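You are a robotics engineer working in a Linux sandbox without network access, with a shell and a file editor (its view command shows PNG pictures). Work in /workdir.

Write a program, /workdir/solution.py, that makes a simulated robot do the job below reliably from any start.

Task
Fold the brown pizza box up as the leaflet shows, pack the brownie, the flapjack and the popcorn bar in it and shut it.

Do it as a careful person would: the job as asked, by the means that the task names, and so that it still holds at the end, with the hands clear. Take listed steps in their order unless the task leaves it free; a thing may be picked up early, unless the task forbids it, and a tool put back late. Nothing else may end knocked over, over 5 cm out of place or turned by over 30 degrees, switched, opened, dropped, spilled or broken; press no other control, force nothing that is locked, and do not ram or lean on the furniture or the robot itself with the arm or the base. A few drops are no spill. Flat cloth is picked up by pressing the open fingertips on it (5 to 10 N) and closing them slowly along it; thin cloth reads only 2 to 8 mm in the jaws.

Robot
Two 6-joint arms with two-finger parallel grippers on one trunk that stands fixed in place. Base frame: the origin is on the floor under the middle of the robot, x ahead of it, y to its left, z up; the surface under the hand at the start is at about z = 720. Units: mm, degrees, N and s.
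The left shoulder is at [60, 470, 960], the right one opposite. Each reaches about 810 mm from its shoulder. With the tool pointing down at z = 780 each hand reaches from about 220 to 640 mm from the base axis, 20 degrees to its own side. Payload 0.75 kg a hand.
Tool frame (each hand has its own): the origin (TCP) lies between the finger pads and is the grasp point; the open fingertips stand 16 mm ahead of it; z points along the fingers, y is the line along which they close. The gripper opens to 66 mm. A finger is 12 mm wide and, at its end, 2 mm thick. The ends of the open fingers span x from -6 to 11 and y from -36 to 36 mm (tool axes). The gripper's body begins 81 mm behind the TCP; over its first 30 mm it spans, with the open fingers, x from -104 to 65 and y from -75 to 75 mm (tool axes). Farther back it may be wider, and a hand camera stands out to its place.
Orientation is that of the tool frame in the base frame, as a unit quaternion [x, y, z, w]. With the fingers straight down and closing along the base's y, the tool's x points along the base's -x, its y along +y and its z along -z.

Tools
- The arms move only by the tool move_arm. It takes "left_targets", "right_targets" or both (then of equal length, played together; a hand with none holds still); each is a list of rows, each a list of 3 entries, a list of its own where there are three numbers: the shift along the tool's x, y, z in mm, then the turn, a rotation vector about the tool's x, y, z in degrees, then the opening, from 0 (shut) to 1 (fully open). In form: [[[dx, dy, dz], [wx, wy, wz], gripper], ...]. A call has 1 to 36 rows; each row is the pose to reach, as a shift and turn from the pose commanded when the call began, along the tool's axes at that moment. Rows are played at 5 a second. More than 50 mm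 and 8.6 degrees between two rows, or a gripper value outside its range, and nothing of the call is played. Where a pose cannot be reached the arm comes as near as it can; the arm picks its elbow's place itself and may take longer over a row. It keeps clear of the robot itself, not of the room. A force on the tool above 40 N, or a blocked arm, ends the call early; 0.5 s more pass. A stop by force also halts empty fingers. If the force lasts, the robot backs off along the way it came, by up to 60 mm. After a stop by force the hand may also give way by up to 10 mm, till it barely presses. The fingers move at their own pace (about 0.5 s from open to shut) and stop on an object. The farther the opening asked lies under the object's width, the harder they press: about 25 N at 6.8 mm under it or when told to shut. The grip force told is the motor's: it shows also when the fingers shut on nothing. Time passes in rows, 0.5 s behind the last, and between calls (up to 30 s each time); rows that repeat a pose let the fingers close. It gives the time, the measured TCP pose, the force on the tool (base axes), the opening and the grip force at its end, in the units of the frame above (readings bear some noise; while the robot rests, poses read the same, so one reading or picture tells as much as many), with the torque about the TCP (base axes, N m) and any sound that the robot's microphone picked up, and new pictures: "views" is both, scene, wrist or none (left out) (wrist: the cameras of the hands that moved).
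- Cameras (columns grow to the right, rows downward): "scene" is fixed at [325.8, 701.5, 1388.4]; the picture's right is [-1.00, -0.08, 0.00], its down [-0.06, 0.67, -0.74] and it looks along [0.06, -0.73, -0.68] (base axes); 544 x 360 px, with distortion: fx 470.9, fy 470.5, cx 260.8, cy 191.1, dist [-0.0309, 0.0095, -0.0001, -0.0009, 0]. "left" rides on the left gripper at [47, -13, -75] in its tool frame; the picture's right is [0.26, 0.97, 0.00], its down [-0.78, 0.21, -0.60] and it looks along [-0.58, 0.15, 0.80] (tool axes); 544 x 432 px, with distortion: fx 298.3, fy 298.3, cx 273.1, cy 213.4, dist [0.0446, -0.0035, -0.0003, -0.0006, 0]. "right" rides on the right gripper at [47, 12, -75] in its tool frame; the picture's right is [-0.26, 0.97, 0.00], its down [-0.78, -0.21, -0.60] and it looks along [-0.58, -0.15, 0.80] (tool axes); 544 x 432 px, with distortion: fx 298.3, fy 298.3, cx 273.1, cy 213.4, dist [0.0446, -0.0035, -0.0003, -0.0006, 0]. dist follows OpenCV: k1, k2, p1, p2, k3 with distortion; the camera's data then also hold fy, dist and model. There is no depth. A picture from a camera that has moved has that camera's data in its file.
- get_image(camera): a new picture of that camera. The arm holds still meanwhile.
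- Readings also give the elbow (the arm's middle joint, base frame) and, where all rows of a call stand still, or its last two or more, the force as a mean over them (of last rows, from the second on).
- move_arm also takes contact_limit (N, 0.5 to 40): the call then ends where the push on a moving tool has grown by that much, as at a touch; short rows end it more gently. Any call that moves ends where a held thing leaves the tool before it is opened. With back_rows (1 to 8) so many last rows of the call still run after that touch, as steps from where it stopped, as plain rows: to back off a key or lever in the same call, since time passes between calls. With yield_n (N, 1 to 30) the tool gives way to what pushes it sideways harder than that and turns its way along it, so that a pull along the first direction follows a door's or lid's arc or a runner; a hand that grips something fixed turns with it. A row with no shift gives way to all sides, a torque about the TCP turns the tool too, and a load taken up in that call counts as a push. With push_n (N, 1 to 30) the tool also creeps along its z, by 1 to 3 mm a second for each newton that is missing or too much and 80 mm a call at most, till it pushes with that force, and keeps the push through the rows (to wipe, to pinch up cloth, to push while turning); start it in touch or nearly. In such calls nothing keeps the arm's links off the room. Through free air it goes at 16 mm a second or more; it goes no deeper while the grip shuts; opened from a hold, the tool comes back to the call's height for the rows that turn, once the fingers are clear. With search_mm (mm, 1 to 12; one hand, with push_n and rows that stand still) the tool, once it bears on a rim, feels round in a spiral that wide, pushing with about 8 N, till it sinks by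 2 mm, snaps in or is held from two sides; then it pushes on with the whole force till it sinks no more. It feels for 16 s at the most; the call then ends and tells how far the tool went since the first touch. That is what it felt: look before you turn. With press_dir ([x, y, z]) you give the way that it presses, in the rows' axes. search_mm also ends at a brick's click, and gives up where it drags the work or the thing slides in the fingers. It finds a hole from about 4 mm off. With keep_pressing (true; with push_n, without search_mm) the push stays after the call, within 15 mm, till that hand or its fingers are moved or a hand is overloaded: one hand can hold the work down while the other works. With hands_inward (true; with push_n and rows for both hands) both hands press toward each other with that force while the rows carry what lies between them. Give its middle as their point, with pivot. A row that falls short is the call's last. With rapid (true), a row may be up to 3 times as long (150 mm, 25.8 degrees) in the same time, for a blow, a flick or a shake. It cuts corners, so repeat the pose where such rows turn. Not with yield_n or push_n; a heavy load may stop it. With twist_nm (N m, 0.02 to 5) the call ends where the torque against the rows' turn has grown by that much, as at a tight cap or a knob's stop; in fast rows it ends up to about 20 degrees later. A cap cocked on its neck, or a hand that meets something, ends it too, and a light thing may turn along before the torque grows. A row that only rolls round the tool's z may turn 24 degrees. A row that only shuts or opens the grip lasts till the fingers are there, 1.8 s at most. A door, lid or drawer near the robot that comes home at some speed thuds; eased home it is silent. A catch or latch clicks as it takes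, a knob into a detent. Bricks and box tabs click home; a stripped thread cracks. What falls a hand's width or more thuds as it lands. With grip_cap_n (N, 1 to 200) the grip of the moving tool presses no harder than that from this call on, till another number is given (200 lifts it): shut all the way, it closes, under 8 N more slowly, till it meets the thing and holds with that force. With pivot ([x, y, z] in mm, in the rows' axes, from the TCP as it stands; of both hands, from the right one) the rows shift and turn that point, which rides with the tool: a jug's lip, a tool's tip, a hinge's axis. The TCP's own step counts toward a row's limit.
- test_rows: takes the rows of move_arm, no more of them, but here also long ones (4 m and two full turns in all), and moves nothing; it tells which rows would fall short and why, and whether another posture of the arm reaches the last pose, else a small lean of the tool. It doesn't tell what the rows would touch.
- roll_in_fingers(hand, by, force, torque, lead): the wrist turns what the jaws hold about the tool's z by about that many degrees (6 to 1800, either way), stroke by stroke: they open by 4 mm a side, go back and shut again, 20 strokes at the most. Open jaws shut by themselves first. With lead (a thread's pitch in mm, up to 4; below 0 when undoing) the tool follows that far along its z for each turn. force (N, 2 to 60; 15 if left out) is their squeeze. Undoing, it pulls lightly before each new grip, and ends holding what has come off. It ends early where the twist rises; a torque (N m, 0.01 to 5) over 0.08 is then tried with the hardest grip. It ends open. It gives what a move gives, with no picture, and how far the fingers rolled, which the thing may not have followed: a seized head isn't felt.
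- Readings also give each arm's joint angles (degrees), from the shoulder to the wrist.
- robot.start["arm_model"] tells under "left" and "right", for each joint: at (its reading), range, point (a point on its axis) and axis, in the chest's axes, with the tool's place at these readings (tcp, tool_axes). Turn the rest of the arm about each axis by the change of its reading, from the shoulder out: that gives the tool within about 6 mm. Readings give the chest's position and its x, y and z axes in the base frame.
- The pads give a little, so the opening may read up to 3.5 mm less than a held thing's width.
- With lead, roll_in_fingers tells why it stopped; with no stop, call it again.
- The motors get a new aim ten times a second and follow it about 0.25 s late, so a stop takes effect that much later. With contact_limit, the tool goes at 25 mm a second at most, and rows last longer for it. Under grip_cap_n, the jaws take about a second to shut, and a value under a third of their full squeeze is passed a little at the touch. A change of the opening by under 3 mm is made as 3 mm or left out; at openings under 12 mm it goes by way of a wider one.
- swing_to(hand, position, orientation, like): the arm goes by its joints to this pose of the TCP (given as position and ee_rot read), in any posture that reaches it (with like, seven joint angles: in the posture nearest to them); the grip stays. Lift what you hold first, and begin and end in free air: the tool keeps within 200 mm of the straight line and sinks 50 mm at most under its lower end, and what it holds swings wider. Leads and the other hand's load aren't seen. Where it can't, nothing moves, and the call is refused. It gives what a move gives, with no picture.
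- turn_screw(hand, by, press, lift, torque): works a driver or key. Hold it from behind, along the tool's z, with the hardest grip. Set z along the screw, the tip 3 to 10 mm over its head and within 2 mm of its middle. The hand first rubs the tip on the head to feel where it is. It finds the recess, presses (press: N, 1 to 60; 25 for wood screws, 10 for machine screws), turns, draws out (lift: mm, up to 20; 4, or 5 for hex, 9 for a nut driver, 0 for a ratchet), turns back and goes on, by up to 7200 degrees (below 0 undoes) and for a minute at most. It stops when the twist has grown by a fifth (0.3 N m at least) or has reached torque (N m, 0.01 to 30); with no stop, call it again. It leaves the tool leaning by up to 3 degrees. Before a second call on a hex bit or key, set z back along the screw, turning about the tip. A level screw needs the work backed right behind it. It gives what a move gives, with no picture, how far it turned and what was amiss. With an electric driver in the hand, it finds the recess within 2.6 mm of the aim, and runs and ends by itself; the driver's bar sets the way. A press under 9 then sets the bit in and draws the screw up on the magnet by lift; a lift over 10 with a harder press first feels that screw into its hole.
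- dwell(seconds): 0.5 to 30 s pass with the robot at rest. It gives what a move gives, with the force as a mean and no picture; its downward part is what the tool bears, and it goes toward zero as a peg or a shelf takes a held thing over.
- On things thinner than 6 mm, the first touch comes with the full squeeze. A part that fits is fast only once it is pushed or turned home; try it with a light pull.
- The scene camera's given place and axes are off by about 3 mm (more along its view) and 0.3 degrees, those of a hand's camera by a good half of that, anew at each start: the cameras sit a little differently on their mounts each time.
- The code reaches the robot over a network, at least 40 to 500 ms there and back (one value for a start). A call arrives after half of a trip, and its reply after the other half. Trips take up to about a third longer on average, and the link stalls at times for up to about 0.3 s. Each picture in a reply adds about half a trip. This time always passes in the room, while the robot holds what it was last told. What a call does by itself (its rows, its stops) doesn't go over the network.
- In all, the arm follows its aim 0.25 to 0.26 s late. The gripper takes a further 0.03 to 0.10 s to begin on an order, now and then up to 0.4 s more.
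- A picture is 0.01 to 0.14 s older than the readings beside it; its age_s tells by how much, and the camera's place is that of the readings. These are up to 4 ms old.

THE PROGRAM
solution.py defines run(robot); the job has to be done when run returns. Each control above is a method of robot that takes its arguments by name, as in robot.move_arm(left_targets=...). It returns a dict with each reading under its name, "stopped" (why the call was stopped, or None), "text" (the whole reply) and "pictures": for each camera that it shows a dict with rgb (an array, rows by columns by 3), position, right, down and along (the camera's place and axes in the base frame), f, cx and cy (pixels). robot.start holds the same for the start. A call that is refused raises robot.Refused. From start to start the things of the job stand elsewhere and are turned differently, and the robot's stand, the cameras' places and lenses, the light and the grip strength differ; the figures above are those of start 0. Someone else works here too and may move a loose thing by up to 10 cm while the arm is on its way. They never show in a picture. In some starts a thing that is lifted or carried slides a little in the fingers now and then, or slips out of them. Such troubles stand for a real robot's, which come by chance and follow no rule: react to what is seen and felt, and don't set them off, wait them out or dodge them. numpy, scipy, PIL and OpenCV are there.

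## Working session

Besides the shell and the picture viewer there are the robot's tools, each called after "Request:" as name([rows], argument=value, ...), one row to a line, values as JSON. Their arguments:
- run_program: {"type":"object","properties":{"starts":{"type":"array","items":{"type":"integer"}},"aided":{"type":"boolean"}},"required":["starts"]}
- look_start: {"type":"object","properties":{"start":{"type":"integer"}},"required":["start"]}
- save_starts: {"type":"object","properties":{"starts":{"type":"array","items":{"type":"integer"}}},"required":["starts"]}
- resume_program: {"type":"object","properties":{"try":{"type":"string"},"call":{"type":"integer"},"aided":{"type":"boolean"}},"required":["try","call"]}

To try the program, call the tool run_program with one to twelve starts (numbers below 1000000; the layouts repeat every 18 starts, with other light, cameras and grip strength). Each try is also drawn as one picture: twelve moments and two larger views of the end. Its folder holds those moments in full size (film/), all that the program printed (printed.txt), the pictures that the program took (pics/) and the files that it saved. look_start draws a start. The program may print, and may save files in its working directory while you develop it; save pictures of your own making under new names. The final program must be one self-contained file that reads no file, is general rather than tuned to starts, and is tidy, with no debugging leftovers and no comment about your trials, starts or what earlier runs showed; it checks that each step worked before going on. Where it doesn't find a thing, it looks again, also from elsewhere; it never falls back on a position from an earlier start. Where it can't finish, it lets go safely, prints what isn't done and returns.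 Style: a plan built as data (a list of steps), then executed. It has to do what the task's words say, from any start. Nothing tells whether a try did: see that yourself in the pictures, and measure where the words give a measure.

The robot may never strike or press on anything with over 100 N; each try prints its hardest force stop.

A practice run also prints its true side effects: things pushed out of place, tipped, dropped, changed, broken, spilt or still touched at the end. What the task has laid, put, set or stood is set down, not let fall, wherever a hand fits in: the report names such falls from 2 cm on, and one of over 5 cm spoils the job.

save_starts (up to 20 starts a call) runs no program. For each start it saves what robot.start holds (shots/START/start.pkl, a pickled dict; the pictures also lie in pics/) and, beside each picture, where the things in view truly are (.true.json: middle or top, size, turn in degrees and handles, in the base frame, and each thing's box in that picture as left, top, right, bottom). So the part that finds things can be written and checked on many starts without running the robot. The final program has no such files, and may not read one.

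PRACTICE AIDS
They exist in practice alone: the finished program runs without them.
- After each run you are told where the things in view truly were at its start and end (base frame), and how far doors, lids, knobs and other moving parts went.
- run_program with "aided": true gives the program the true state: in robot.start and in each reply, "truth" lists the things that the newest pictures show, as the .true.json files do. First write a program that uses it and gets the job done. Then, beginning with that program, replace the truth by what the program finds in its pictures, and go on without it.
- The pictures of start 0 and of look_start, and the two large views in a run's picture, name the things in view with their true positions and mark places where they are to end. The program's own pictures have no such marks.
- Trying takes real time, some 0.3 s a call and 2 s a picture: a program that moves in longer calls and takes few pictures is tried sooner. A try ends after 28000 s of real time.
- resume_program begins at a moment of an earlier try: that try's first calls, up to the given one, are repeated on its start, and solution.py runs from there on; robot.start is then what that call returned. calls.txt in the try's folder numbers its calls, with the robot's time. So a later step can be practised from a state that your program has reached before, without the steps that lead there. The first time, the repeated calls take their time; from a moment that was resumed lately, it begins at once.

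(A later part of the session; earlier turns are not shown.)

```bash
cd /workdir && cat src/p6_plan.py src/p7_fold.py src/p9_job.py
```

```text
# ------------------------------------------------- keeping clear of things

def fill(corners, step):
    """Points spread over a flat convex polygon and along its rim."""
    rim = np.vstack([np.linspace(a, b, int(np.linalg.norm(b - a) / step) + 1, endpoint=False)
                     for a, b in zip(corners, np.roll(corners, -1, 0))])
    middle = rim.mean(0)
    rings = int(np.linalg.norm(rim - middle, axis=1).min() / (1.5 * step))
    return np.vstack([rim] + [middle + (k + 0.5) / (rings + 0.5) * (rim[::2] - middle) for k in range(rings)])


def wires(shape, step=20.0):
    """Points along the lines that join a shape's corners."""
    return np.vstack([np.linspace(a, b, int(np.linalg.norm(b - a) / step) + 2)
                      for i, a in enumerate(shape) for b in shape[:i] if np.isclose(a, b).sum() == 2] + [shape])


PANEL_POINTS = [fill(panel.corners, 15) for panel in PANELS]
BODY_BLOCKS = np.array([(shape.min(0), shape.max(0)) for shape in hand_shapes(0)[2:]])
BODY_POINTS = np.unique(np.vstack([wires(shape) for shape in hand_shapes(0)[2:]]), axis=0)
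FINGER_FACES = np.unique(ConvexHull(finger_shape(1, 0)).equations.round(4), axis=0)
PLATFORM = fill(np.array([(x, y, 835) for x, y in ((130, -560), (190, -560), (190, 560), (130, 560))]), 18)


def box_points(box):
    return np.vstack([points @ rot.T + shift for points, rot, shift in zip(PANEL_POINTS, box.rots, box.shifts)])


def arm_points(hand, pose):
    _, _, joints, axes = chain(hand, inverse(hand, pose.pos, pose.rot))
    around = 40 * np.array([axes[1], np.cross(axes[1], axes[3])])
    forearm = np.linspace(joints[2], joints[3], 8)[:, None] + np.vstack([around, -around])
    local = np.vstack([BODY_POINTS, *hand_shapes(pose.opening)[:2]])
    return np.vstack([pose.pos + local @ pose.rot.T, *forearm])


def clearance(hand, pose, points, fingers=True):
    """The distance, up to 60 mm, between the points and the arm in this pose."""
    local = (points - pose.pos) @ pose.rot
    local = local[(abs(local - (-23, 0, -100)) < (150, 136, 176)).all(1)]
    outside = np.maximum(np.maximum(BODY_BLOCKS[:, :1] - local, local - BODY_BLOCKS[:, 1:]), 0)
    gap = np.sqrt((outside ** 2).sum(2).min(initial=3600))
    if fingers:
        local[:, 1] = abs(local[:, 1]) - pose.opening / 2
        gap = (local @ FINGER_FACES[:, :3].T + FINGER_FACES[:, 3]).max(1).min(initial=gap)
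    elbow, wrist = chain(hand, inverse(hand, pose.pos, pose.rot))[2][2:4]
    high = points[points[:, 2] > wrist[2] - 100] - wrist
    along = np.clip(high @ (elbow - wrist) / FOREARM ** 2, 0, 1)
    return (np.linalg.norm(high - along[:, None] * (elbow - wrist), axis=1) - 45).min(initial=gap)


class Room:
    """What stands around the box: points to keep the arms from, and the table that it takes up."""

    def __init__(self, surfaces, last_y):
        self.points, self.last_y = np.vstack([PLATFORM, *surfaces]), last_y
        fence = np.linspace((0, last_y - 110, 0), (900, last_y - 110, 0), 90)
        self.taken = cKDTree(np.vstack([fence, *surfaces])[:, :2])

    def gap(self, box):
        return self.taken.query(box_points(box)[:, :2], distance_upper_bound=60)[0].min()

    def ease(self, arm, poses, card, other=(), least=-np.inf):
        """How freely the arm takes these poses; from 1 on it has all the room that it should have."""
        ease = min(arm.leeway(pose) for pose in poses) / 6
        for pose in poses:
            if ease <= least:
                break
            ease = min(ease, clearance(arm.hand, pose, self.points) / 10, (pose.pos[1] - self.last_y) / 10,
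                       clearance(arm.hand, pose, card, fingers=False) / 6,
                       ((BODY_POINTS @ pose.rot[2]).min() + pose.pos[2] - TABLE_Z) / 10,
                       clearance(arm.hand, pose, other) / 30 if len(other) else ease)
        return ease


def raised(hand, pose, height):
    """The pose lifted to at least this height, and drawn in if that takes it beyond reach."""
    pose = pose.but(Z * max(TABLE_Z + height - pose.pos[2], 0), push=(0, 0, 0))
    while inverse(hand, pose.pos, pose.rot)[2] < JOINT_LOW[2] + np.radians(5):
        pose = pose.but(5 * unit(SHOULDER[hand] - pose.pos) * (1, 1, 0))
    return pose


def route(arm, goal, points):
    """A way through free air to the goal, or None."""
    ends = np.array([arm.pose.pos, goal.pos])
    needed = np.array([clearance(arm.hand, pose, points) for pose in (arm.pose, goal)]) - 4
    for height in (0, 120, 180, 250, 330):
        start, end = raised(arm.hand, arm.pose, height), raised(arm.hand, goal, height)
        for stops in ([start, end], [start, parked(arm.hand), end]):
            way = [start] + [pose for a, b in zip(stops, stops[1:]) for pose in arm.swing(a, b)] + [goal]
            poses = (a.toward(b, share) for a, b in zip([arm.pose] + way, way)
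                     for share in np.linspace(0, 1, a.rows_to(b, 25) + 1)[1:])
            if all(arm.reaches(pose) and clearance(arm.hand, pose, points)
                   > min(25, *(needed + 0.2 * np.maximum(np.linalg.norm(ends - pose.pos, axis=1) - 60, 0)))
                   for pose in poses):
                return way
    return None


def hand_rot(closing, lean=0.0, toward=0.0):
    """Fingers down and closing along one bearing, the hand then leaning toward another."""
    y = vec(cos(closing), sin(closing), 0)
    return turn(vec(-sin(toward), cos(toward), 0), lean) @ np.column_stack([np.cross(Z, y), y, -Z])


def parked(hand):
    if hand == "left":
        return Pose(vec(310, 300, 960), hand_rot(15), FULL_OPEN)
    return Pose(vec(330, -480, 1000), hand_rot(165), FULL_OPEN)


# -------------------------------------------------------------- manoeuvres

def rest_angle(bent):
    """The angle that a crease springs back to."""
    return max(0.6 * (bent - 14), 0)


def bend_for(rest):
    return 14 + rest / 0.6


Way = namedtuple("Way", "ease hand how hold")


def other_hand(hand):
    return HANDS[hand == "left"]


class Manoeuvre:
    """A piece of work for one hand, which can be done in several ways.

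    choices() lists the ways, best first; poses() gives the poses of one of them, beginning with the
    one from which the hand looks. `holds` names places where the other hand may pin the box down.
    """
    holds = ()
    tries = 6


class Hold(Manoeuvre):
    """Shut fingers pin the bottom to the table."""

    def __init__(self, hand, places):
        self.hand, self.places = hand, places

    def choices(self, box):
        away = -90 if self.hand == "left" else 90
        for place, lean, off, closing in product(self.places, (20, 36), (0, 35, -35), (90, -90, 0, 180)):
            yield self.hand, (place, hand_rot(away + off + closing, lean, away + off))

    def poses(self, box, place, rot):
        return [Pose.at(box, vec(*place, 90), rot, FULL_OPEN), Pose.at(box, vec(*place, 20), rot, 0),
                Pose.at(box, vec(*place, CARD), rot, 0), Pose.at(box, vec(*place, CARD), rot, 0, -18 * Z)]


class Carry(Manoeuvre):
    """Slides the box over the table by a side that already stands."""

    def __init__(self, place):
        self.place = place

    def choices(self, box):
        for lean, hand, side, v, closing in product((0, 20, 32), HANDS[::-1], ("far side", "near side"),
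                                                    (50, 0, -50), (180, 0)):
            if box[side] > 70:
                yield hand, (side, v, hand_rot(closing, lean, -90 if hand == "left" else 90))

    def stages(self, box):
        return [Box(np.r_[place, box.state[3:]]) for place in np.linspace(box.state[:3], self.place, 6)]

    def poses(self, box, side, v, rot):
        tip = vec(PANELS[INDEX[side]].corners[0, 0], v, 22)
        return ([Pose.at(box, tip + 70 * Z, rot, 40), Pose.at(box, tip, rot, 40)]
                + [Pose.at(stage, tip + 2 * Z, rot, 0) for stage in self.stages(box)])

    def perform(self, job, hand, how):
        _, down, *way = self.poses(job.box, *how)
        job.rig.move({hand: [down]}, pace=15)
        job.rig.move({hand: [down.but(opening=0)]}, hold=2, grip_cap_n=200)
        job.rig.move({hand: way}, pace=12)
        job.rig.tracker.expect(self.stages(job.box)[-1], [0])
        job.rig.move({hand: [way[-1].but(opening=40)]}, hold=1)
        job.finish(hand, [raised(hand, way[-1].but(opening=40), 110)], {})


class Crease(Manoeuvre):
    """One fingertip pins the card behind a crease. The hand rolls about it and closes, so that the
    other finger takes the panel's edge up and over. Each stroke leaves the panel standing higher."""
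    tries = 16
    TILT, ROLL, PRESS = 1.8, 35.0, 20.0

    def __init__(self, hinges, wanted, most_bend):
        self.hinges, self.wanted, self.most_bend = hinges, wanted, most_bend
        panels = [PANELS[INDEX[name]] for name in hinges]
        self.out = panels[0].outward[-1]
        reach = panels[-1].corners @ self.out
        self.width = reach.max() - np.mean([panel.corners[0] @ self.out for panel in panels])
        self.middle = panels[-1].corners[reach > reach.max() - 1].mean(0) - self.width * self.out + CARD / 2 * Z

    def angle(self, box):
        return sum(box[name] for name in self.hinges)

    def done(self, job):
        return self.angle(job.box) >= self.wanted

    def stroke(self, start):
        """How far behind the crease the pin stands, and the panel's angle, the roll and the opening in turn."""
        start = start if start > 4 else 0
        behind = FULL_OPEN - 3.5 - self.width * (cos(start) - 0.05 * sin(start))
        behind, roll, stages = min(behind, self.width + 3), -self.TILT, []
        for angle in start + np.r_[0, 1.3, 2.6, 5, 9, np.arange(15, self.most_bend - start + 3, 6)]:
            edge = vec(behind, -CARD / 2) + turn(Z, angle)[:2, :2] @ (self.width, -CARD / 2)
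            if not stages:
                grip = edge @ (-sin(roll), cos(roll))
            depth = np.interp(angle - start, (0, 50), (grip, min(grip, 12)))
            for _ in range(4):
                tip = edge - depth * vec(cos(max(angle, 90 + roll)), sin(max(angle, 90 + roll)))
                roll = min(np.degrees(np.arctan2(tip[1], tip[0])), self.ROLL)
            opening = edge @ (cos(roll), sin(roll)) - 0.1 * edge @ (-sin(roll), cos(roll))
            if opening < 0 and edge[1] > 12:
                break
            if angle - roll > 84:
                opening = (behind * sin(angle) + CARD / 2 * (1 - cos(angle))) / sin(angle - roll)
            stages.append((angle, roll, opening))
            if roll == self.ROLL and angle - roll < 42:
                break
        return behind, stages

    def choices(self, box):
        for along, hand, flip in product((0, 20, -20, 40, -40), HANDS[::-1], (1, -1)):
            if len(self.hinges) == 1 or abs(along) <= 20:
                yield hand, (along, flip)

    def pose(self, box, how, behind, roll, opening, press=0.0):
        along, flip = how
        sideways = np.cross(Z, self.out)
        rot = turn(sideways, -roll) @ np.column_stack([flip * sideways, flip * self.out, -Z])
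        pin = self.middle + along * sideways - behind * self.out - Z
        return Pose.at(box, pin + opening / 2 * flip * rot[:, 1], rot, opening, -press * Z)

    def poses(self, box, *how):
        behind, stages = self.stroke(self.angle(box))
        down = self.pose(box, how, behind, -self.TILT, FULL_OPEN)
        return ([down.but(Z * (35 + self.width * sin(min(self.angle(box), 90)))), down]
                + [self.pose(box, how, behind, roll, opening) for _, roll, opening in stages[:3:-3]])

    def perform(self, job, hand, how):
        box, rig, start = job.box, job.rig, self.angle(job.box)
        behind, stages = self.stroke(start)
        down = self.pose(box, how, behind, -self.TILT, FULL_OPEN)
        way = [self.pose(box, how, behind, roll, opening, self.PRESS).but(opening=max(opening - 6, 0))
               for _, roll, opening in stages]
        rolled = 1 + int(np.argmax([roll for _, roll, _ in stages]))
        rig.move({hand: [down.but(12 * Z)]}, pace=15, free=True)
        rig.move({hand: [down, down.but(push=way[0].push)]}, pace=6, hold=1)
        if stages[-1][0] < 90:
            way = [pose.but(opening=0) for pose in way]
        rig.move({hand: [way[0]] * 4 + way[1:3]}, grip_cap_n=6)
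        rig.move({hand: way[3:rolled]}, pace=8, grip_cap_n=11)
        if rig.measured(hand).opening < min(stages[rolled - 1][2] - 25, 2):
            job.finish(hand, [rig.arms[hand].pose.but(push=(0, 0, 0)), down.but(80 * Z, opening=0), down.but(85 * Z)],
                       self.expected(start, rest_angle(stages[rolled - 1][0])))
            return
        if way[rolled:]:
            rig.move({hand: way[rolled:]}, pace=8, hold=40 if start > 60 else 4, grip_cap_n=16)
        rest = rest_angle(stages[-1][0])
        back = [self.pose(box, how, behind, roll, min(opening + 6, FULL_OPEN), self.PRESS / 2)
                for angle, roll, opening in stages[::-2] if angle > rest - 8]
        loose = Pose(back[-1].pos, back[-1].rot, back[-1].opening)
        job.finish(hand, back + [loose, loose.but(Z * (35 + self.width * sin(rest)))], self.expected(start, rest))

    def expected(self, start, rest):
        count = len(self.hinges)
        return {name: ((start - 6) / count, (max(start, rest) + 12) / count) for name in self.hinges}


class Ear(Manoeuvre):
    """Shut fingers sweep an ear round until it nearly touches its side."""

    def __init__(self, name):
        self.name = name
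        self.signs = np.r_[np.sign(PANELS[INDEX[name]].corners[0, :2]), 1]
        self.holds = [(u * self.signs[0], v * self.signs[1]) for u, v in ((-20, -30), (-40, -50), (20, -50), (-40, 0))]

    def done(self, job):
        return job.box[self.name] >= 74

    def choices(self, box):
        hand, away = ("left", -90) if self.signs[1] < 0 else ("right", 90)
        for lean, off, closing in product((8, 20, 30), (0, 40, -40), (90, -90, 0, 180)):
            yield hand, (hand_rot(away + off + closing, lean, away + off),)

    def poses(self, box, rot):
        section = (block((-11, 13), (-12, 12), [-6]) - TIP) @ rot.T
        poses = []
        for angle in np.linspace(box[self.name] - 16, bend_for(84), 14):
            stage = box.folded({self.name: angle})
            rim, face = (stage.on_panel(self.name, *self.signs[:2] * (134, EAR_V + 30), above) for above in (0, 1))
            inward = face - rim
            tip = rim + 22 * rot[:, 2]
            tip -= inward * (max((section @ inward).max(), 4) + (tip - rim) @ inward + CARD / 2)
            poses.append(Pose.at(box, tip, rot, 0, inward * 1.5 * bool(poses)))
        return [poses[0].but(60 * Z, opening=FULL_OPEN)] + poses

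    def perform(self, job, hand, how):
        above, *way = self.poses(job.box, *how)
        job.rig.move({hand: [above.but(opening=0)] * 3 + way[:1]}, pace=15, free=True)
        job.rig.move({hand: way}, pace=8, hold=2)
        back = [pose.but(push=(0, 0, 0)) for pose in way[:-8:-1]]
        job.finish(hand, back + [raised(hand, back[-1], 110), raised(hand, back[-1].but(opening=FULL_OPEN), 115)],
                   {self.name: (job.box[self.name] - 5, 110)})


class Lock(Manoeuvre):
    """One finger lifts the front and pushes the inner wall over and down, the other backs the front
    wall; a squeeze of the double wall then sends the tabs home."""
    holds = [(0, 45), (35, 45), (-35, 45)]
    HINGES = ("front", "top", "inner")

    def done(self, job):
        return min(job.box[name] for name in self.HINGES) > 78

    def choices(self, box):
        for pitch, u, flip in product((0, 12, 24), (0, 20, -20), (90, -90)):
            yield "left", (u, flip, pitch)

    def poses(self, box, u, flip, pitch):
        start = [box[name] for name in self.HINGES]
        bent = np.maximum((70, 32, 32), start)
        stages = np.vstack([np.linspace(start, bent, 8), np.linspace(bent, (92, 48, 48), 6)[1:],
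                            np.linspace((92, 48, 48), (90, 90, 90), 10)[1:]])
        poses = []
        for angles in stages:
            stage, slope = box.folded(dict(zip(self.HINGES, angles))), angles.sum()
            lean = np.interp(slope, (205, 265), (28, 0))
            rot = turn(X, lean) @ hand_rot(flip, pitch)
            face = max(slope, 115 - lean)
            depth = np.interp(slope, (180, 270), (15, 18))
            tip = stage.on_panel("inner", u, -192.7, -CARD / 2) - depth * vec(0, -cos(face), sin(face))
            opening = np.clip((tip[1] + WALL_V + CARD / 2) / cos(lean), 14, FULL_OPEN)
            opening = max(opening, np.interp(slope, (120, 160, 185), (14, 50, 40)) * (slope < 185))
            tip -= (opening / 2 + 2 * (slope < 170)) * vec(0, cos(lean), sin(lean))
            push = np.interp(slope, (50, 150, 210, 270), (3, 3, 6, 0)) * vec(0, max(sin(slope), 0.3), cos(slope))
            poses.append(Pose.at(box, tip, rot, opening, push))
        before = poses[0].but(-10 * box.axes[:, 1], push=(0, 0, 0))
        return [before.but(60 * Z, opening=FULL_OPEN), before] + poses

    def perform(self, job, hand, how):
        rig = job.rig
        above, before, *way = self.poses(job.box, *how)
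        rig.move({hand: [above.but(opening=before.opening)] * 3 + [before]}, pace=15, free=True, grip_cap_n=200)
        rig.move({hand: way}, pace=6)
        squeeze = way[-1].but(opening=0, push=(0, 0, 0))
        rig.move({hand: [squeeze]}, hold=5)
        loose = squeeze.but(opening=30)
        job.finish(hand, [loose] * 3 + [raised(hand, loose, 100), raised(hand, loose.but(opening=FULL_OPEN), 130)],
                   {name: (10, 95) for name in self.HINGES})


# ------------------------------------------------------------------ the job

BEST_PLACE = vec(375, -50, 182)


class Job:
    """Carries out manoeuvres: chooses how, brings the box and the hands into place, and looks."""

    def __init__(self, robot):
        self.rig, self.room = Rig(robot), None

    @property
    def box(self):
        return self.rig.tracker.box

    def choose(self, manoeuvre, box, enough=1.0, least=0.5, other=()):
        """The first way with enough ease, else the easiest."""
        card, best = box_points(box), None
        for hand, how in manoeuvre.choices(box):
            poses, hold = manoeuvre.poses(box, *how), None
            poses = poses[:2] + poses[:1:-max(len(poses) // 7, 1)]
            ease = self.room.ease(self.rig.arms[hand], poses, card, other, least)
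            if ease > least and manoeuvre.holds:
                swept = np.vstack([arm_points(hand, pose) for pose in poses])
                hold = self.choose(Hold(other_hand(hand), manoeuvre.holds), box, enough, least, swept)
                ease = min(ease, hold.ease) if hold else least
            if ease > least:
                best, least = Way(ease, hand, how, hold), ease
                if ease >= enough:
                    break
        return best

    def make_room(self, manoeuvre):
        """Slides the box to the nearest good place at which the manoeuvre can be done."""
        box = self.box
        places = BEST_PLACE + np.array(list(product(range(-100, 126, 20), range(-220, 101, 25), range(-24, 25, 8))))
        weights = (1.3, 1, 3)
        costs = (np.linalg.norm((places - BEST_PLACE) * weights, axis=1)
                 + 0.2 * np.linalg.norm((places - box.state[:3]) * weights, axis=1))
        needed = np.linspace(min(self.room.gap(box) - 4, 14), 18, 6)
        for ease in (1.3, 0.8):
            for place in places[np.argsort(costs)]:
                carry = Carry(place)
                stages = carry.stages(box)
                if (all(self.room.gap(stage) > gap for stage, gap in zip(stages[::-1], needed[::-1]))
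                        and self.choose(manoeuvre, stages[-1], ease, ease) and self.choose(carry, box)):
                    return self.attempt(carry)
        raise Trouble("there is no room for it")

    def travel(self, hand, goal):
        """Takes a hand through free air, parking the other if that is in the way."""
        other = self.rig.arms[other_hand(hand)]
        fixed = np.vstack([self.room.points, box_points(self.box)])
        points = np.vstack([fixed, arm_points(other.hand, other.pose)])
        clear = clearance(hand, goal, arm_points(other.hand, other.pose)) > 12
        way = route(self.rig.arms[hand], goal, points) if clear else None
        if way is None:
            aside = route(other, parked(other.hand), np.vstack([fixed, arm_points(hand, self.rig.arms[hand].pose)]))
            way = route(self.rig.arms[hand], goal, np.vstack([fixed, arm_points(other.hand, parked(other.hand))]))
            if not (aside and way):
                raise Trouble(f"the {hand} hand finds no free way")
            self.rig.move({other.hand: aside}, free=True)
        self.rig.move({hand: way}, free=True, grip_cap_n=200)

    def attempt(self, manoeuvre):
        way = self.choose(manoeuvre, self.box)
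        if way is None:
            return self.make_room(manoeuvre)
        other, hold = other_hand(way.hand), Hold(other_hand(way.hand), manoeuvre.holds)
        poses = manoeuvre.poses(self.box, *way.how)
        if way.hold:
            self.travel(other, hold.poses(self.box, *way.hold.how)[0])
        elif min(clearance(way.hand, pose, arm_points(other, self.rig.arms[other].pose)) for pose in poses) < 40:
            self.travel(other, parked(other))
        self.travel(way.hand, poses[0])
        self.look(HANDS if way.hold else [way.hand], {}, slid=3)
        if np.linalg.norm(manoeuvre.poses(self.box, *way.how)[1].pos - poses[1].pos) > 10:
            return None
        if way.hold:
            _, *down = hold.poses(self.box, *way.hold.how)
            self.rig.move({other: down[:1]}, pace=15, free=True)
            self.rig.move({other: down[1:]}, pace=6)
        return manoeuvre.perform(self, way.hand, way.how)

    def finish(self, hand, way, ranges):
        """Withdraws both hands and sees where the box is and where, within these ranges, its hinges are."""
        self.rig.move({hand: way}, pace=14, free=True)
        other = self.rig.arms[other_hand(hand)]
        cameras = [hand]
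        if other.pose.push.any():
            up = raised(other.hand, other.pose, 105)
            self.rig.move({other.hand: [other.pose.but(push=(0, 0, 0)), up, up.but(opening=FULL_OPEN)]},
                          pace=20, hold=1, free=True)
            cameras.append(other.hand)
        self.look(cameras, ranges, slid=20)

    def carry_out(self, manoeuvre):
        for _ in range(manoeuvre.tries):
            if manoeuvre.done(self):
                return True
            self.attempt(manoeuvre)
        return manoeuvre.done(self)


PLAN = [
    ("fold the far side up", Crease(["far side"], 84, 155)),
    ("fold the near side up", Crease(["near side"], 84, 155)),
    ("fold the far back ear in", Ear("far back ear")),
    ("fold the near back ear in", Ear("near back ear")),
    ("fold the far front ear in", Ear("far front ear")),
    ("fold the near front ear in", Ear("near front ear")),
    ("lift the front's edge", Crease(["top", "inner"], 40, 110)),
    ("fold the front up, over and down", Lock()),
    ("fold the near wing in", Crease(["near wing"], 89, 175)),
    ("fold the far wing in", Crease(["far wing"], 89, 175)),
    ("fold the flap in", Crease(["flap"], 87, 170)),
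]
```

```bash
cd /workdir && cat dev/sim.py dev/oracle.py dev/loc.py
```

```text
# local MuJoCo stand-in for the robot; vision is replaced by an oracle
import sys,os,glob,pickle,json,time,mujoco,copy
__name__='sim'; exec(open('/workdir/tmp/lay.py').read())
def S(v,k=1e-3): return ' '.join('%.6g'%(x*k) for x in np.ravel(v))
LEAF={0:(692,-143,-100)}
BARN=('brownie','flapjack','popcorn bar')
class Sim:
    class Refused(Exception): pass
    def __init__(s,start,catch=True):
        s.rng=g=np.random.default_rng(start); T=layout(start%18); place=flat_truth(T.values()); s.catch=catch
        flat=Box(np.r_[place,np.zeros(14)]); far=max(flat.corners(p.name)[:,0].max() for p in PANELS)
        s.leaf=vec(*T['leaflet']['centre'][:2],T['leaflet']['yaw']) if 'leaflet' in T else vec(*LEAF.get(start%18,(max(far+110,place[0]+310),place[1],-90)))
        tray=T.get('small baking tray',T['flapjack']); s.tray=vec(*tray['centre'][:2],tray['yaw'])
        s.k=g.uniform(.25,.36)/176; mu=g.uniform(.4,.55); asset=''
        def panel(p,org):
            nonlocal asset; c=p.corners; n=p.name; own=c[0] if p.parent else vec(0,0,0); area=cv2.contourArea(c[:,:2].astype('f4'))
            if len(c)==4 and n!='flap': geom=f'type="box" pos="{S(c.mean(0)-own)}" size="{S(np.ptp(c,axis=0)/2+1.5*Z)}"'
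            else: asset+=f'<mesh name="{n}" vertex="{S(np.vstack([c-own+1.5*Z,c-own-1.5*Z]))}"/>'; geom=f'type="mesh" mesh="{n}"'
            head=f'pos="{S(own-org)}"><joint name="{n}" axis="{S(p.axis,1)}" range="{-.8 if "ear" in n else -.035} 3.05" armature="4e-5" damping="0.004"/>' if p.parent else f'pos="{S([*place[:2],720])}" euler="0 0 {np.radians(place[2])}"><freejoint name="box"/>'
            return f'<body name="{n}" {head}<geom name="{n}" {geom} mass="{area*5e-7}"/>'+''.join(panel(q,own) for q in PANELS if q.parent==n)+'</body>'
        box=panel(PANELS[0],0); arms=act=eq=''; s.K={}
        for sg in(1,-1): asset+=f'<mesh name="f{sg}" vertex="{S(finger_shape(sg,0)+np.outer(finger_shape(sg,0)[:,2]>0,.6*Z))}"/>'
        for b,h in enumerate(HANDS):
            K=s.K[h]=vec(75,330,270,70,50,10.4)*g.uniform(.85,1.15,6); fr=vec(.36,3.5,2.3,.15,.13,.06)*g.uniform(.7,1.25,6); ct=f'contype="{2<<b}" conaffinity="{1+(4>>b)}"'
            J=lambda i,ax:f'<joint name="{h}{i}" axis="{S(ax,1)}" armature="{[.1,.4,.4,.05,.05,.02][i]}" damping="{[7,22,18,4,4,.8][i]}" frictionloss="{fr[i]}" solimpfriction=".999 .9999 .001" solreffriction=".004 1"/>'
            M=lambda p,m:f'<inertial pos="{S(p)}" mass="{m}" diaginertia=".003 .003 .003"/>'
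            hand=''.join(f'<geom name="{h} {n}" type="box" pos="{S(c.mean(0)+HAND_LENGTH*Z)}" size="{S(np.ptp(c,axis=0)/2)}" {ct}/>' for n,c in zip(('rail','body','d405','cam'),hand_shapes(0)[2:]))
            hand+=''.join(f'<body pos="{S(HAND_LENGTH*Z)}" gravcomp="1"><joint name="{h}f{sg}" type="slide" axis="0 {sg} 0" range="0 .033" armature=".25" damping="60" frictionloss=".4"/><geom name="{h} finger{sg}" type="mesh" mesh="f{sg}" mass=".05" priority="1" friction="{g.uniform(.72,.85)} .003" condim="4" {ct}/></body>' for sg in(1,-1))
            arms+=f'<body pos="{S(SHOULDER[h])}" gravcomp="1">{J(0,Z)}{J(1,Y)}{M(200*Z,.8)}<body pos="{S(UPPER_ARM)}" gravcomp="1">{J(2,Y)}{M(150*Z,.7)}<geom name="{h} arm" type="capsule" fromto="0 0 0 0 0 .3" size=".035" {ct}/><body pos="0 0 .3" gravcomp="1">{J(3,Z)}{J(4,Y)}{J(5,Z)}{M(80*Z,.6)}{hand}</body></body></body>'
            act+=''.join(f'<position joint="{h}{i}" kp="{K[i]}"/>' for i in range(6))+f'<position joint="{h}f1" kp="14800" forcerange="-50 50"/>'; eq+=f'<joint joint1="{h}f1" joint2="{h}f-1" solref=".004 1" solimp=".99 .999 .001"/>'
        asset+=f'<mesh name="leaf" vertex="{S([(x,y,z) for x in(-210,210) for y,z in((-96,0),(96,0),(96,265))])}"/>'
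        bars=''.join(f'<body name="{n}" pos="{S(T[n]["centre"])}" euler="0 0 {np.radians(T[n]["yaw"])}"><freejoint/><geom name="{n}" type="box" size=".059 .019 .012" mass=".07"/></body>' for n in BARN if n in T)
        s.m=m=mujoco.MjModel.from_xml_string(f'''<mujoco><compiler angle="radian"/><option timestep=".002" cone="elliptic" impratio="30" integrator="implicitfast"><flag multiccd="enable"/></option>
<default><geom friction="{mu}" solref=".004 1" solimp=".99 .999 .001"/></default><asset>{asset}</asset><worldbody><geom name="table" type="plane" pos="0 0 .72" size="2 2 1"/>
<geom name="platform" type="box" pos="0 0 .8" size=".185 .6 .025"/><geom name="leaflet" type="mesh" mesh="leaf" pos="{S([*s.leaf[:2],720])}" euler="0 0 {np.radians(s.leaf[2])}"/>
<geom name="tray" type="box" pos="{S([*s.tray[:2],722])}" euler="0 0 {np.radians(s.tray[2])}" size=".08 .11 .002"/>{arms}{box}{bars}</worldbody><actuator>{act}</actuator><equality>{eq}</equality></mujoco>''')
        s.d=d=mujoco.MjData(m); st=pickle.load(open(f'/workdir/shots/{start%18}/start.pkl','rb'))
        s.adr=np.array([m.joint(p.name).qposadr[0] for p in PANELS[1:]]); s.jid=np.array([m.joint(p.name).id for p in PANELS[1:]])
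        m.jnt_stiffness[s.jid]=[s.k*np.linalg.norm(p.corners[0]-p.corners[-1]) for p in PANELS[1:]]
        s.v=dict(rest=np.zeros(14),top=np.zeros(14),lock=np.zeros(14,bool),cmd={},cap={h:25 for h in HANDS},g={h:66. for h in HANDS},aim={},t=0.)
        for b,h in enumerate(HANDS):
            q=read_joints(st,h); d.qpos[8*b:8*b+8]=[*q,.033,.033]; d.ctrl[7*b:7*b+7]=[*q,.033]; s.v['cmd'][h]=forward(h,q); s.v['aim'][h]=q
        mujoco.mj_forward(m,d); s.hits={}; s.peak=np.zeros(14); s.sound=''; s.start=s.reply()
    def save(s): return copy.deepcopy((s.d.qpos,s.d.qvel,s.d.ctrl,s.v))
    def load(s,x): s.d.qpos[:],s.d.qvel[:],s.d.ctrl[:],s.v=copy.deepcopy(x); s.tick(); s.start=s.reply()
    def q(s,h): b=8*HANDS.index(h); return s.d.qpos[b:b+6].copy()
    def box(s):
        b=s.d.body('bottom'); R=b.xmat.reshape(3,3); return Box(np.r_[b.xpos[:2]*1000,np.degrees(np.arctan2(R[1,0],R[0,0]))%360,np.degrees(s.d.qpos[s.adr])])
    def bars(s): return [(s.d.body(n).xpos*1000,np.degrees(np.arctan2(*s.d.body(n).xmat[[3,0]]))) for n in BARN if mujoco.mj_name2id(s.m,1,n)>0]
    def force(s,h): b=7*HANDS.index(h); return -np.linalg.pinv(jacobian(h,s.q(h))[:3].T/1000)@(s.d.actuator_force[b:b+6]-(s.m.dof_damping*s.d.qvel)[b//7*8:][:6])
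    def tick(s):
        v,m,d=s.v,s.m,s.d; th=np.degrees(d.qpos[s.adr]); r=v['rest']; s.peak=np.maximum(s.peak,th)
        r[:]=np.maximum(r,np.minimum(.6*(th-14),1e9)); v['top']=np.maximum(v['top'],r); r[:]=np.minimum(r,th+14+.3*r); r+=np.maximum(.6*th-r,0)*(th>8)*.02/20
        for ids,on in(([0,1,2],th[:3].min()>80 and th[:3].sum()>264),([3,4],s.catch and th[3:5].sum()>176 and th[3]>80)):
            if on and not v['lock'][ids[0]]: v['lock'][ids]=True; s.sound='sound: a click'
        m.qpos_spring[s.adr]=np.radians(np.where(v['lock'],th+3*(90-th),r))
        for b,h in enumerate(HANDS):
            c=d.ctrl[7*b:7*b+7]; c[:6]+=(v['aim'][h]-c[:6])*.12; rate=.02*(.066 if v['cap'][h]>=25 or v['g'][h]/2000>c[6] else .033)
            c[6]+=np.clip((v['g'][h] if v['g'][h]>0 else -6.8)/2000-c[6],-rate,rate); c[6]=max(c[6],d.qpos[8*b+6]-.004); m.actuator_forcerange[7*b+6,0]=-2*min(v['cap'][h],25)
        mujoco.mj_step(m,d,10); v['t']+=.02
    def note(s):
        f=np.zeros(6)
        for i,(a,b) in enumerate(s.d.contact.geom):
            if max(s.m.geom_contype[a],s.m.geom_contype[b])>1 or 0<min(a,b)<4 and s.m.geom(max(a,b)).name not in BARN:
                mujoco.mj_contactForce(s.m,s.d,i,f); k=tuple(s.m.geom(x).name for x in sorted((a,b))); s.hits[k]=max(s.hits.get(k,0),f[0])
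    def wait(s,t):
        for i in range(round(t/.02)): s.tick()
        s.note()
    def reply(s,stopped=None):
        r=dict(time=s.v['t'],stopped=stopped,text='time\n'+s.sound,pictures={}); s.sound=''
        for b,h in enumerate(HANDS):
            q=s.q(h); p,R=forward(h,q)
            r.update({h+'_position':p,h+'_ee_rot':Rotation.from_matrix(R).as_quat(),h+'_joint angles':np.insert(np.degrees(q)*JOINT_SIGNS[h],2,0),h+'_wrist_force':s.force(h),h+'_torque':np.zeros(3),h+'_grip_width':round(max(s.d.qpos[8*b+6]*2000,0),1),h+'_gripper_force':round(abs(s.d.actuator_force[7*b+6])/2,1)})
        return r
    def get_image(s,camera): s.wait(.3); return dict(pictures={})
    def swing_to(s,hand,position,orientation):
        c=s.v['cmd'][hand]=vec(*position),Rotation.from_quat(orientation).as_matrix(); a,b=s.v['aim'][hand],inverse(hand,*c)
        for x in np.linspace(0,1,20): s.v['aim'][hand]=a+x*(b-a); s.wait(.1)
        s.wait(.5); return s.reply()
    def dwell(s,seconds): s.wait(seconds); return s.reply()
    def move_arm(s,views=None,grip_cap_n=None,**k):
        T={h:k.pop(h+'_targets') for h in HANDS if h+'_targets' in k}; assert not k,k; v=s.v; s.wait(.3); c0=dict(v['cmd']); stop=None
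        for h,R in T.items():
            if grip_cap_n: v['cap'][h]=grip_cap_n
            for a,b in zip([[[0,0,0],[0,0,0],0]]+R,R):
                if not(len(R)<=36 and np.linalg.norm(np.subtract(a[0],b[0]))<50 and np.degrees(np.linalg.norm(rotvec(spin(np.radians(a[1])).T@spin(np.radians(b[1])))))<8.6): raise s.Refused(f'row too long {a} {b}')
        for i in range(len(R)):
            a=dict(v['aim'])
            for h in T: p,w,g=T[h][i]; v['cmd'][h]=c0[h][0]+c0[h][1]@p,c0[h][1]@spin(np.radians(w)); v['g'][h]=66*g
            b={h:inverse(h,*v['cmd'][h]) for h in T}
            for j in range(10):
                for h in T: v['aim'][h]=a[h]+(b[h]-a[h])*(j+1)/10
                s.tick()
            s.note()
            if max(np.linalg.norm(s.force(h)) for h in T)>40:
                stop='force'
                for h in T: v['aim'][h]=s.q(h); v['cmd'][h]=forward(h,s.q(h))
                break
        s.wait(.5); return s.reply(stop)
    def draw(s,eye=(330,0,130),at=(0,0,40),f=330,size=(400,300)):
        from scipy.spatial import ConvexHull
        B=s.box(); eye,at=B.to_base(eye),B.to_base(at); z=unit(at-eye); x=unit(np.cross(z,Z)); A=np.c_[x,np.cross(z,x),z]; m,d=s.m,s.d; F=[]
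        for i in range(2,m.ngeom):
            if m.geom_type[i]==7: k=m.geom_dataid[i]; V=m.mesh_vert[m.mesh_vertadr[k]:][:m.mesh_vertnum[k]]
            elif m.geom_type[i]==6: V=block(*[(-a,a) for a in m.geom_size[i]])
            else: continue
            F.append((((d.geom_xpos[i]+V@d.geom_xmat[i].reshape(3,3).T)*1000-eye)@A,{2:(200,120,90),4:(90,170,90)}.get(m.geom_contype[i],(110,160,220) if i>3 else(200,200,200))))
        im=np.full((size[1],size[0],3),255,'uint8'); D=np.full(im.shape[:2],1e9); yy,xx=np.mgrid[:size[1],:size[0]]; ray=np.dstack([(xx-size[0]/2)/f,(yy-size[1]/2)/f,np.ones_like(xx)])
        for V,col in F:
            if V[:,2].min()<20: continue
            H=ConvexHull(V); P=V[:,:2]/V[:,2:]*f+vec(*size)/2
            for t,e in zip(H.simplices,H.equations):
                if e[3]<=0: continue
                k=np.nonzero(cv2.fillConvexPoly(np.zeros(D.shape,'uint8'),P[t].round().astype('i4'),1)); dep=np.clip(-e[3]/(ray[k]@e[:3]),V[t,2].min(),V[t,2].max()); o=dep<D[k]; k=k[0][o],k[1][o]; D[k]=dep[o]; im[k]=vec(*col)*(.72+.28*(A@e[:3])@unit(vec(-.3,.5,1)))
        return im
def measure_mount(v): return None
class View:
    def __init__(s,*a): pass
def oracle_look(job,*a,**k):
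    s=job.sim; b=s.box(); n=s.rng.normal(size=Box.SIZE)*np.r_[.7,.7,.15,(abs(b.state[3:])>3)*1.2]; job.rig.tracker.state[:Box.SIZE]=b.state+n
Job.look=oracle_look
def oracle_survey(job):
    s=job.sim; job.look()
    for h in HANDS: job.rig.tracker.state[Tracker.PART[h]]=s.rng.normal(size=6)*vec(.06,.04,.06,.15,.15,.3)
    leaf=vec(*s.leaf[:2],720)+np.array([(-210,-96,0),(210,-96,0),(210,96,265),(-210,96,265)])@turn(Z,s.leaf[2]).T
    tray=vec(*s.tray[:2],748)+np.array([(-80,-110,0),(80,-110,0),(80,110,0),(-80,110,0)])@turn(Z,s.tray[2]).T
    job.room=Room([fill(leaf,15),fill(tray,12)],s.last_y)
# local run: loc.py STARTS [from [to]] [-v] [-p]   (states are cached per step in /tmp/st)
import sys; ARG=sys.argv[1:]
exec(open('/workdir/dev/sim.py').read())
V='-v' in ARG; PIC='-p' in ARG; ARG=[a for a in ARG if a[0]!='-']; os.makedirs('/tmp/st',exist_ok=True); np.set_printoptions(precision=0)
ABB=lambda n:''.join(w[0] for w in n.split()).upper() if ' ' in n else n
def ANG(b,ref=None): return ' '.join(f"{ABB(p.name)}={b[p.name]:.0f}" for p in PANELS[1:] if abs(b[p.name]-(ref[p.name] if ref else 0))>1.5)
exec(open('/workdir/dev/oracle.py').read())
def one(st):
    s=Sim(st); out=[]; ims=[]; a,b=int(ARG[1]) if len(ARG)>1 else 0,int(ARG[2]) if len(ARG)>2 else len(PLAN); s.last_y=box_points(s.box())[:,1].min()-10
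    if a: s.load(pickle.load(open(f'/tmp/st/{st}_{a}','rb')))
    job=Job(s); job.sim=s; oracle_survey(job); mv=s.move_arm; ref=[s.box()]
    def move(**k):
        r=mv(**k)
        if V: print(f"   t{r['time']:.0f}",*[f"{h[0]}{len(k[h+'_targets'])} e{(job.rig.arms[h].measured(r).pos-job.rig.arms[h].pose.pos)@job.box.axes} F{r[h+'_wrist_force']@job.box.axes} g{r[h+'_grip_width']:.0f}/{r[h+'_gripper_force']:.0f}" for h in HANDS if h+'_targets' in k],s.box().state[:3],ANG(s.box(),ref[0]),r['stopped'] or '',r['text'][5:])
        if PIC: ims.append(s.draw(*eval(os.environ.get('EYE','()'))))
        return r
    s.move_arm=move; att=job.attempt
    def attempt(m):
        ref[0]=s.box(); s.hits={}; s.peak[:]=0; n=len(out)
        try: return att(m)
        except Trouble as e: out.append(f'!{e}'); raise
        finally:
            bad=[f'{k[0]}/{k[1]}:{f:.0f}' for k,f in s.hits.items() if f>.3 and not(('finger' in k[0] and k[1][:4] not in('left','righ')) or k[0]=='table' and 'finger' in k[1])]; s.hits={}
            if len(out)==n: out.append((f'carry{s.box().state[:3]}' if isinstance(m,Carry) else ANG(s.box(),ref[0]) or '-')+(' HIT'+str(bad) if bad else ''))
            if V: print(out[-1])
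    job.attempt=attempt; t0=time.time(); ok=True
    for i in range(a,b):
        try: ok=job.carry_out(PLAN[i][1])
        except Trouble as e: ok=False
        if not ok: out.append(f'FAILED {i}'); break
        pickle.dump(s.save(),open(f'/tmp/st/{st}_{i+1}','wb'))
    if PIC: mont(ims[-20:],'/workdir/tmp/a.png',4,1,list(map(str,range(20))))
    return f"{st}: {s.v['t']:.0f}s ({time.time()-t0:.0f}) "+', '.join(out)
if 1:
    import multiprocessing as mp; sts=eval(ARG[0]); sts=[sts] if isinstance(sts,int) else list(sts); one.__module__='__main__'
    for r in (mp.Pool(2).imap(one,sts) if len(sts)>1 else map(one,sts)): print(r,flush=True)
```

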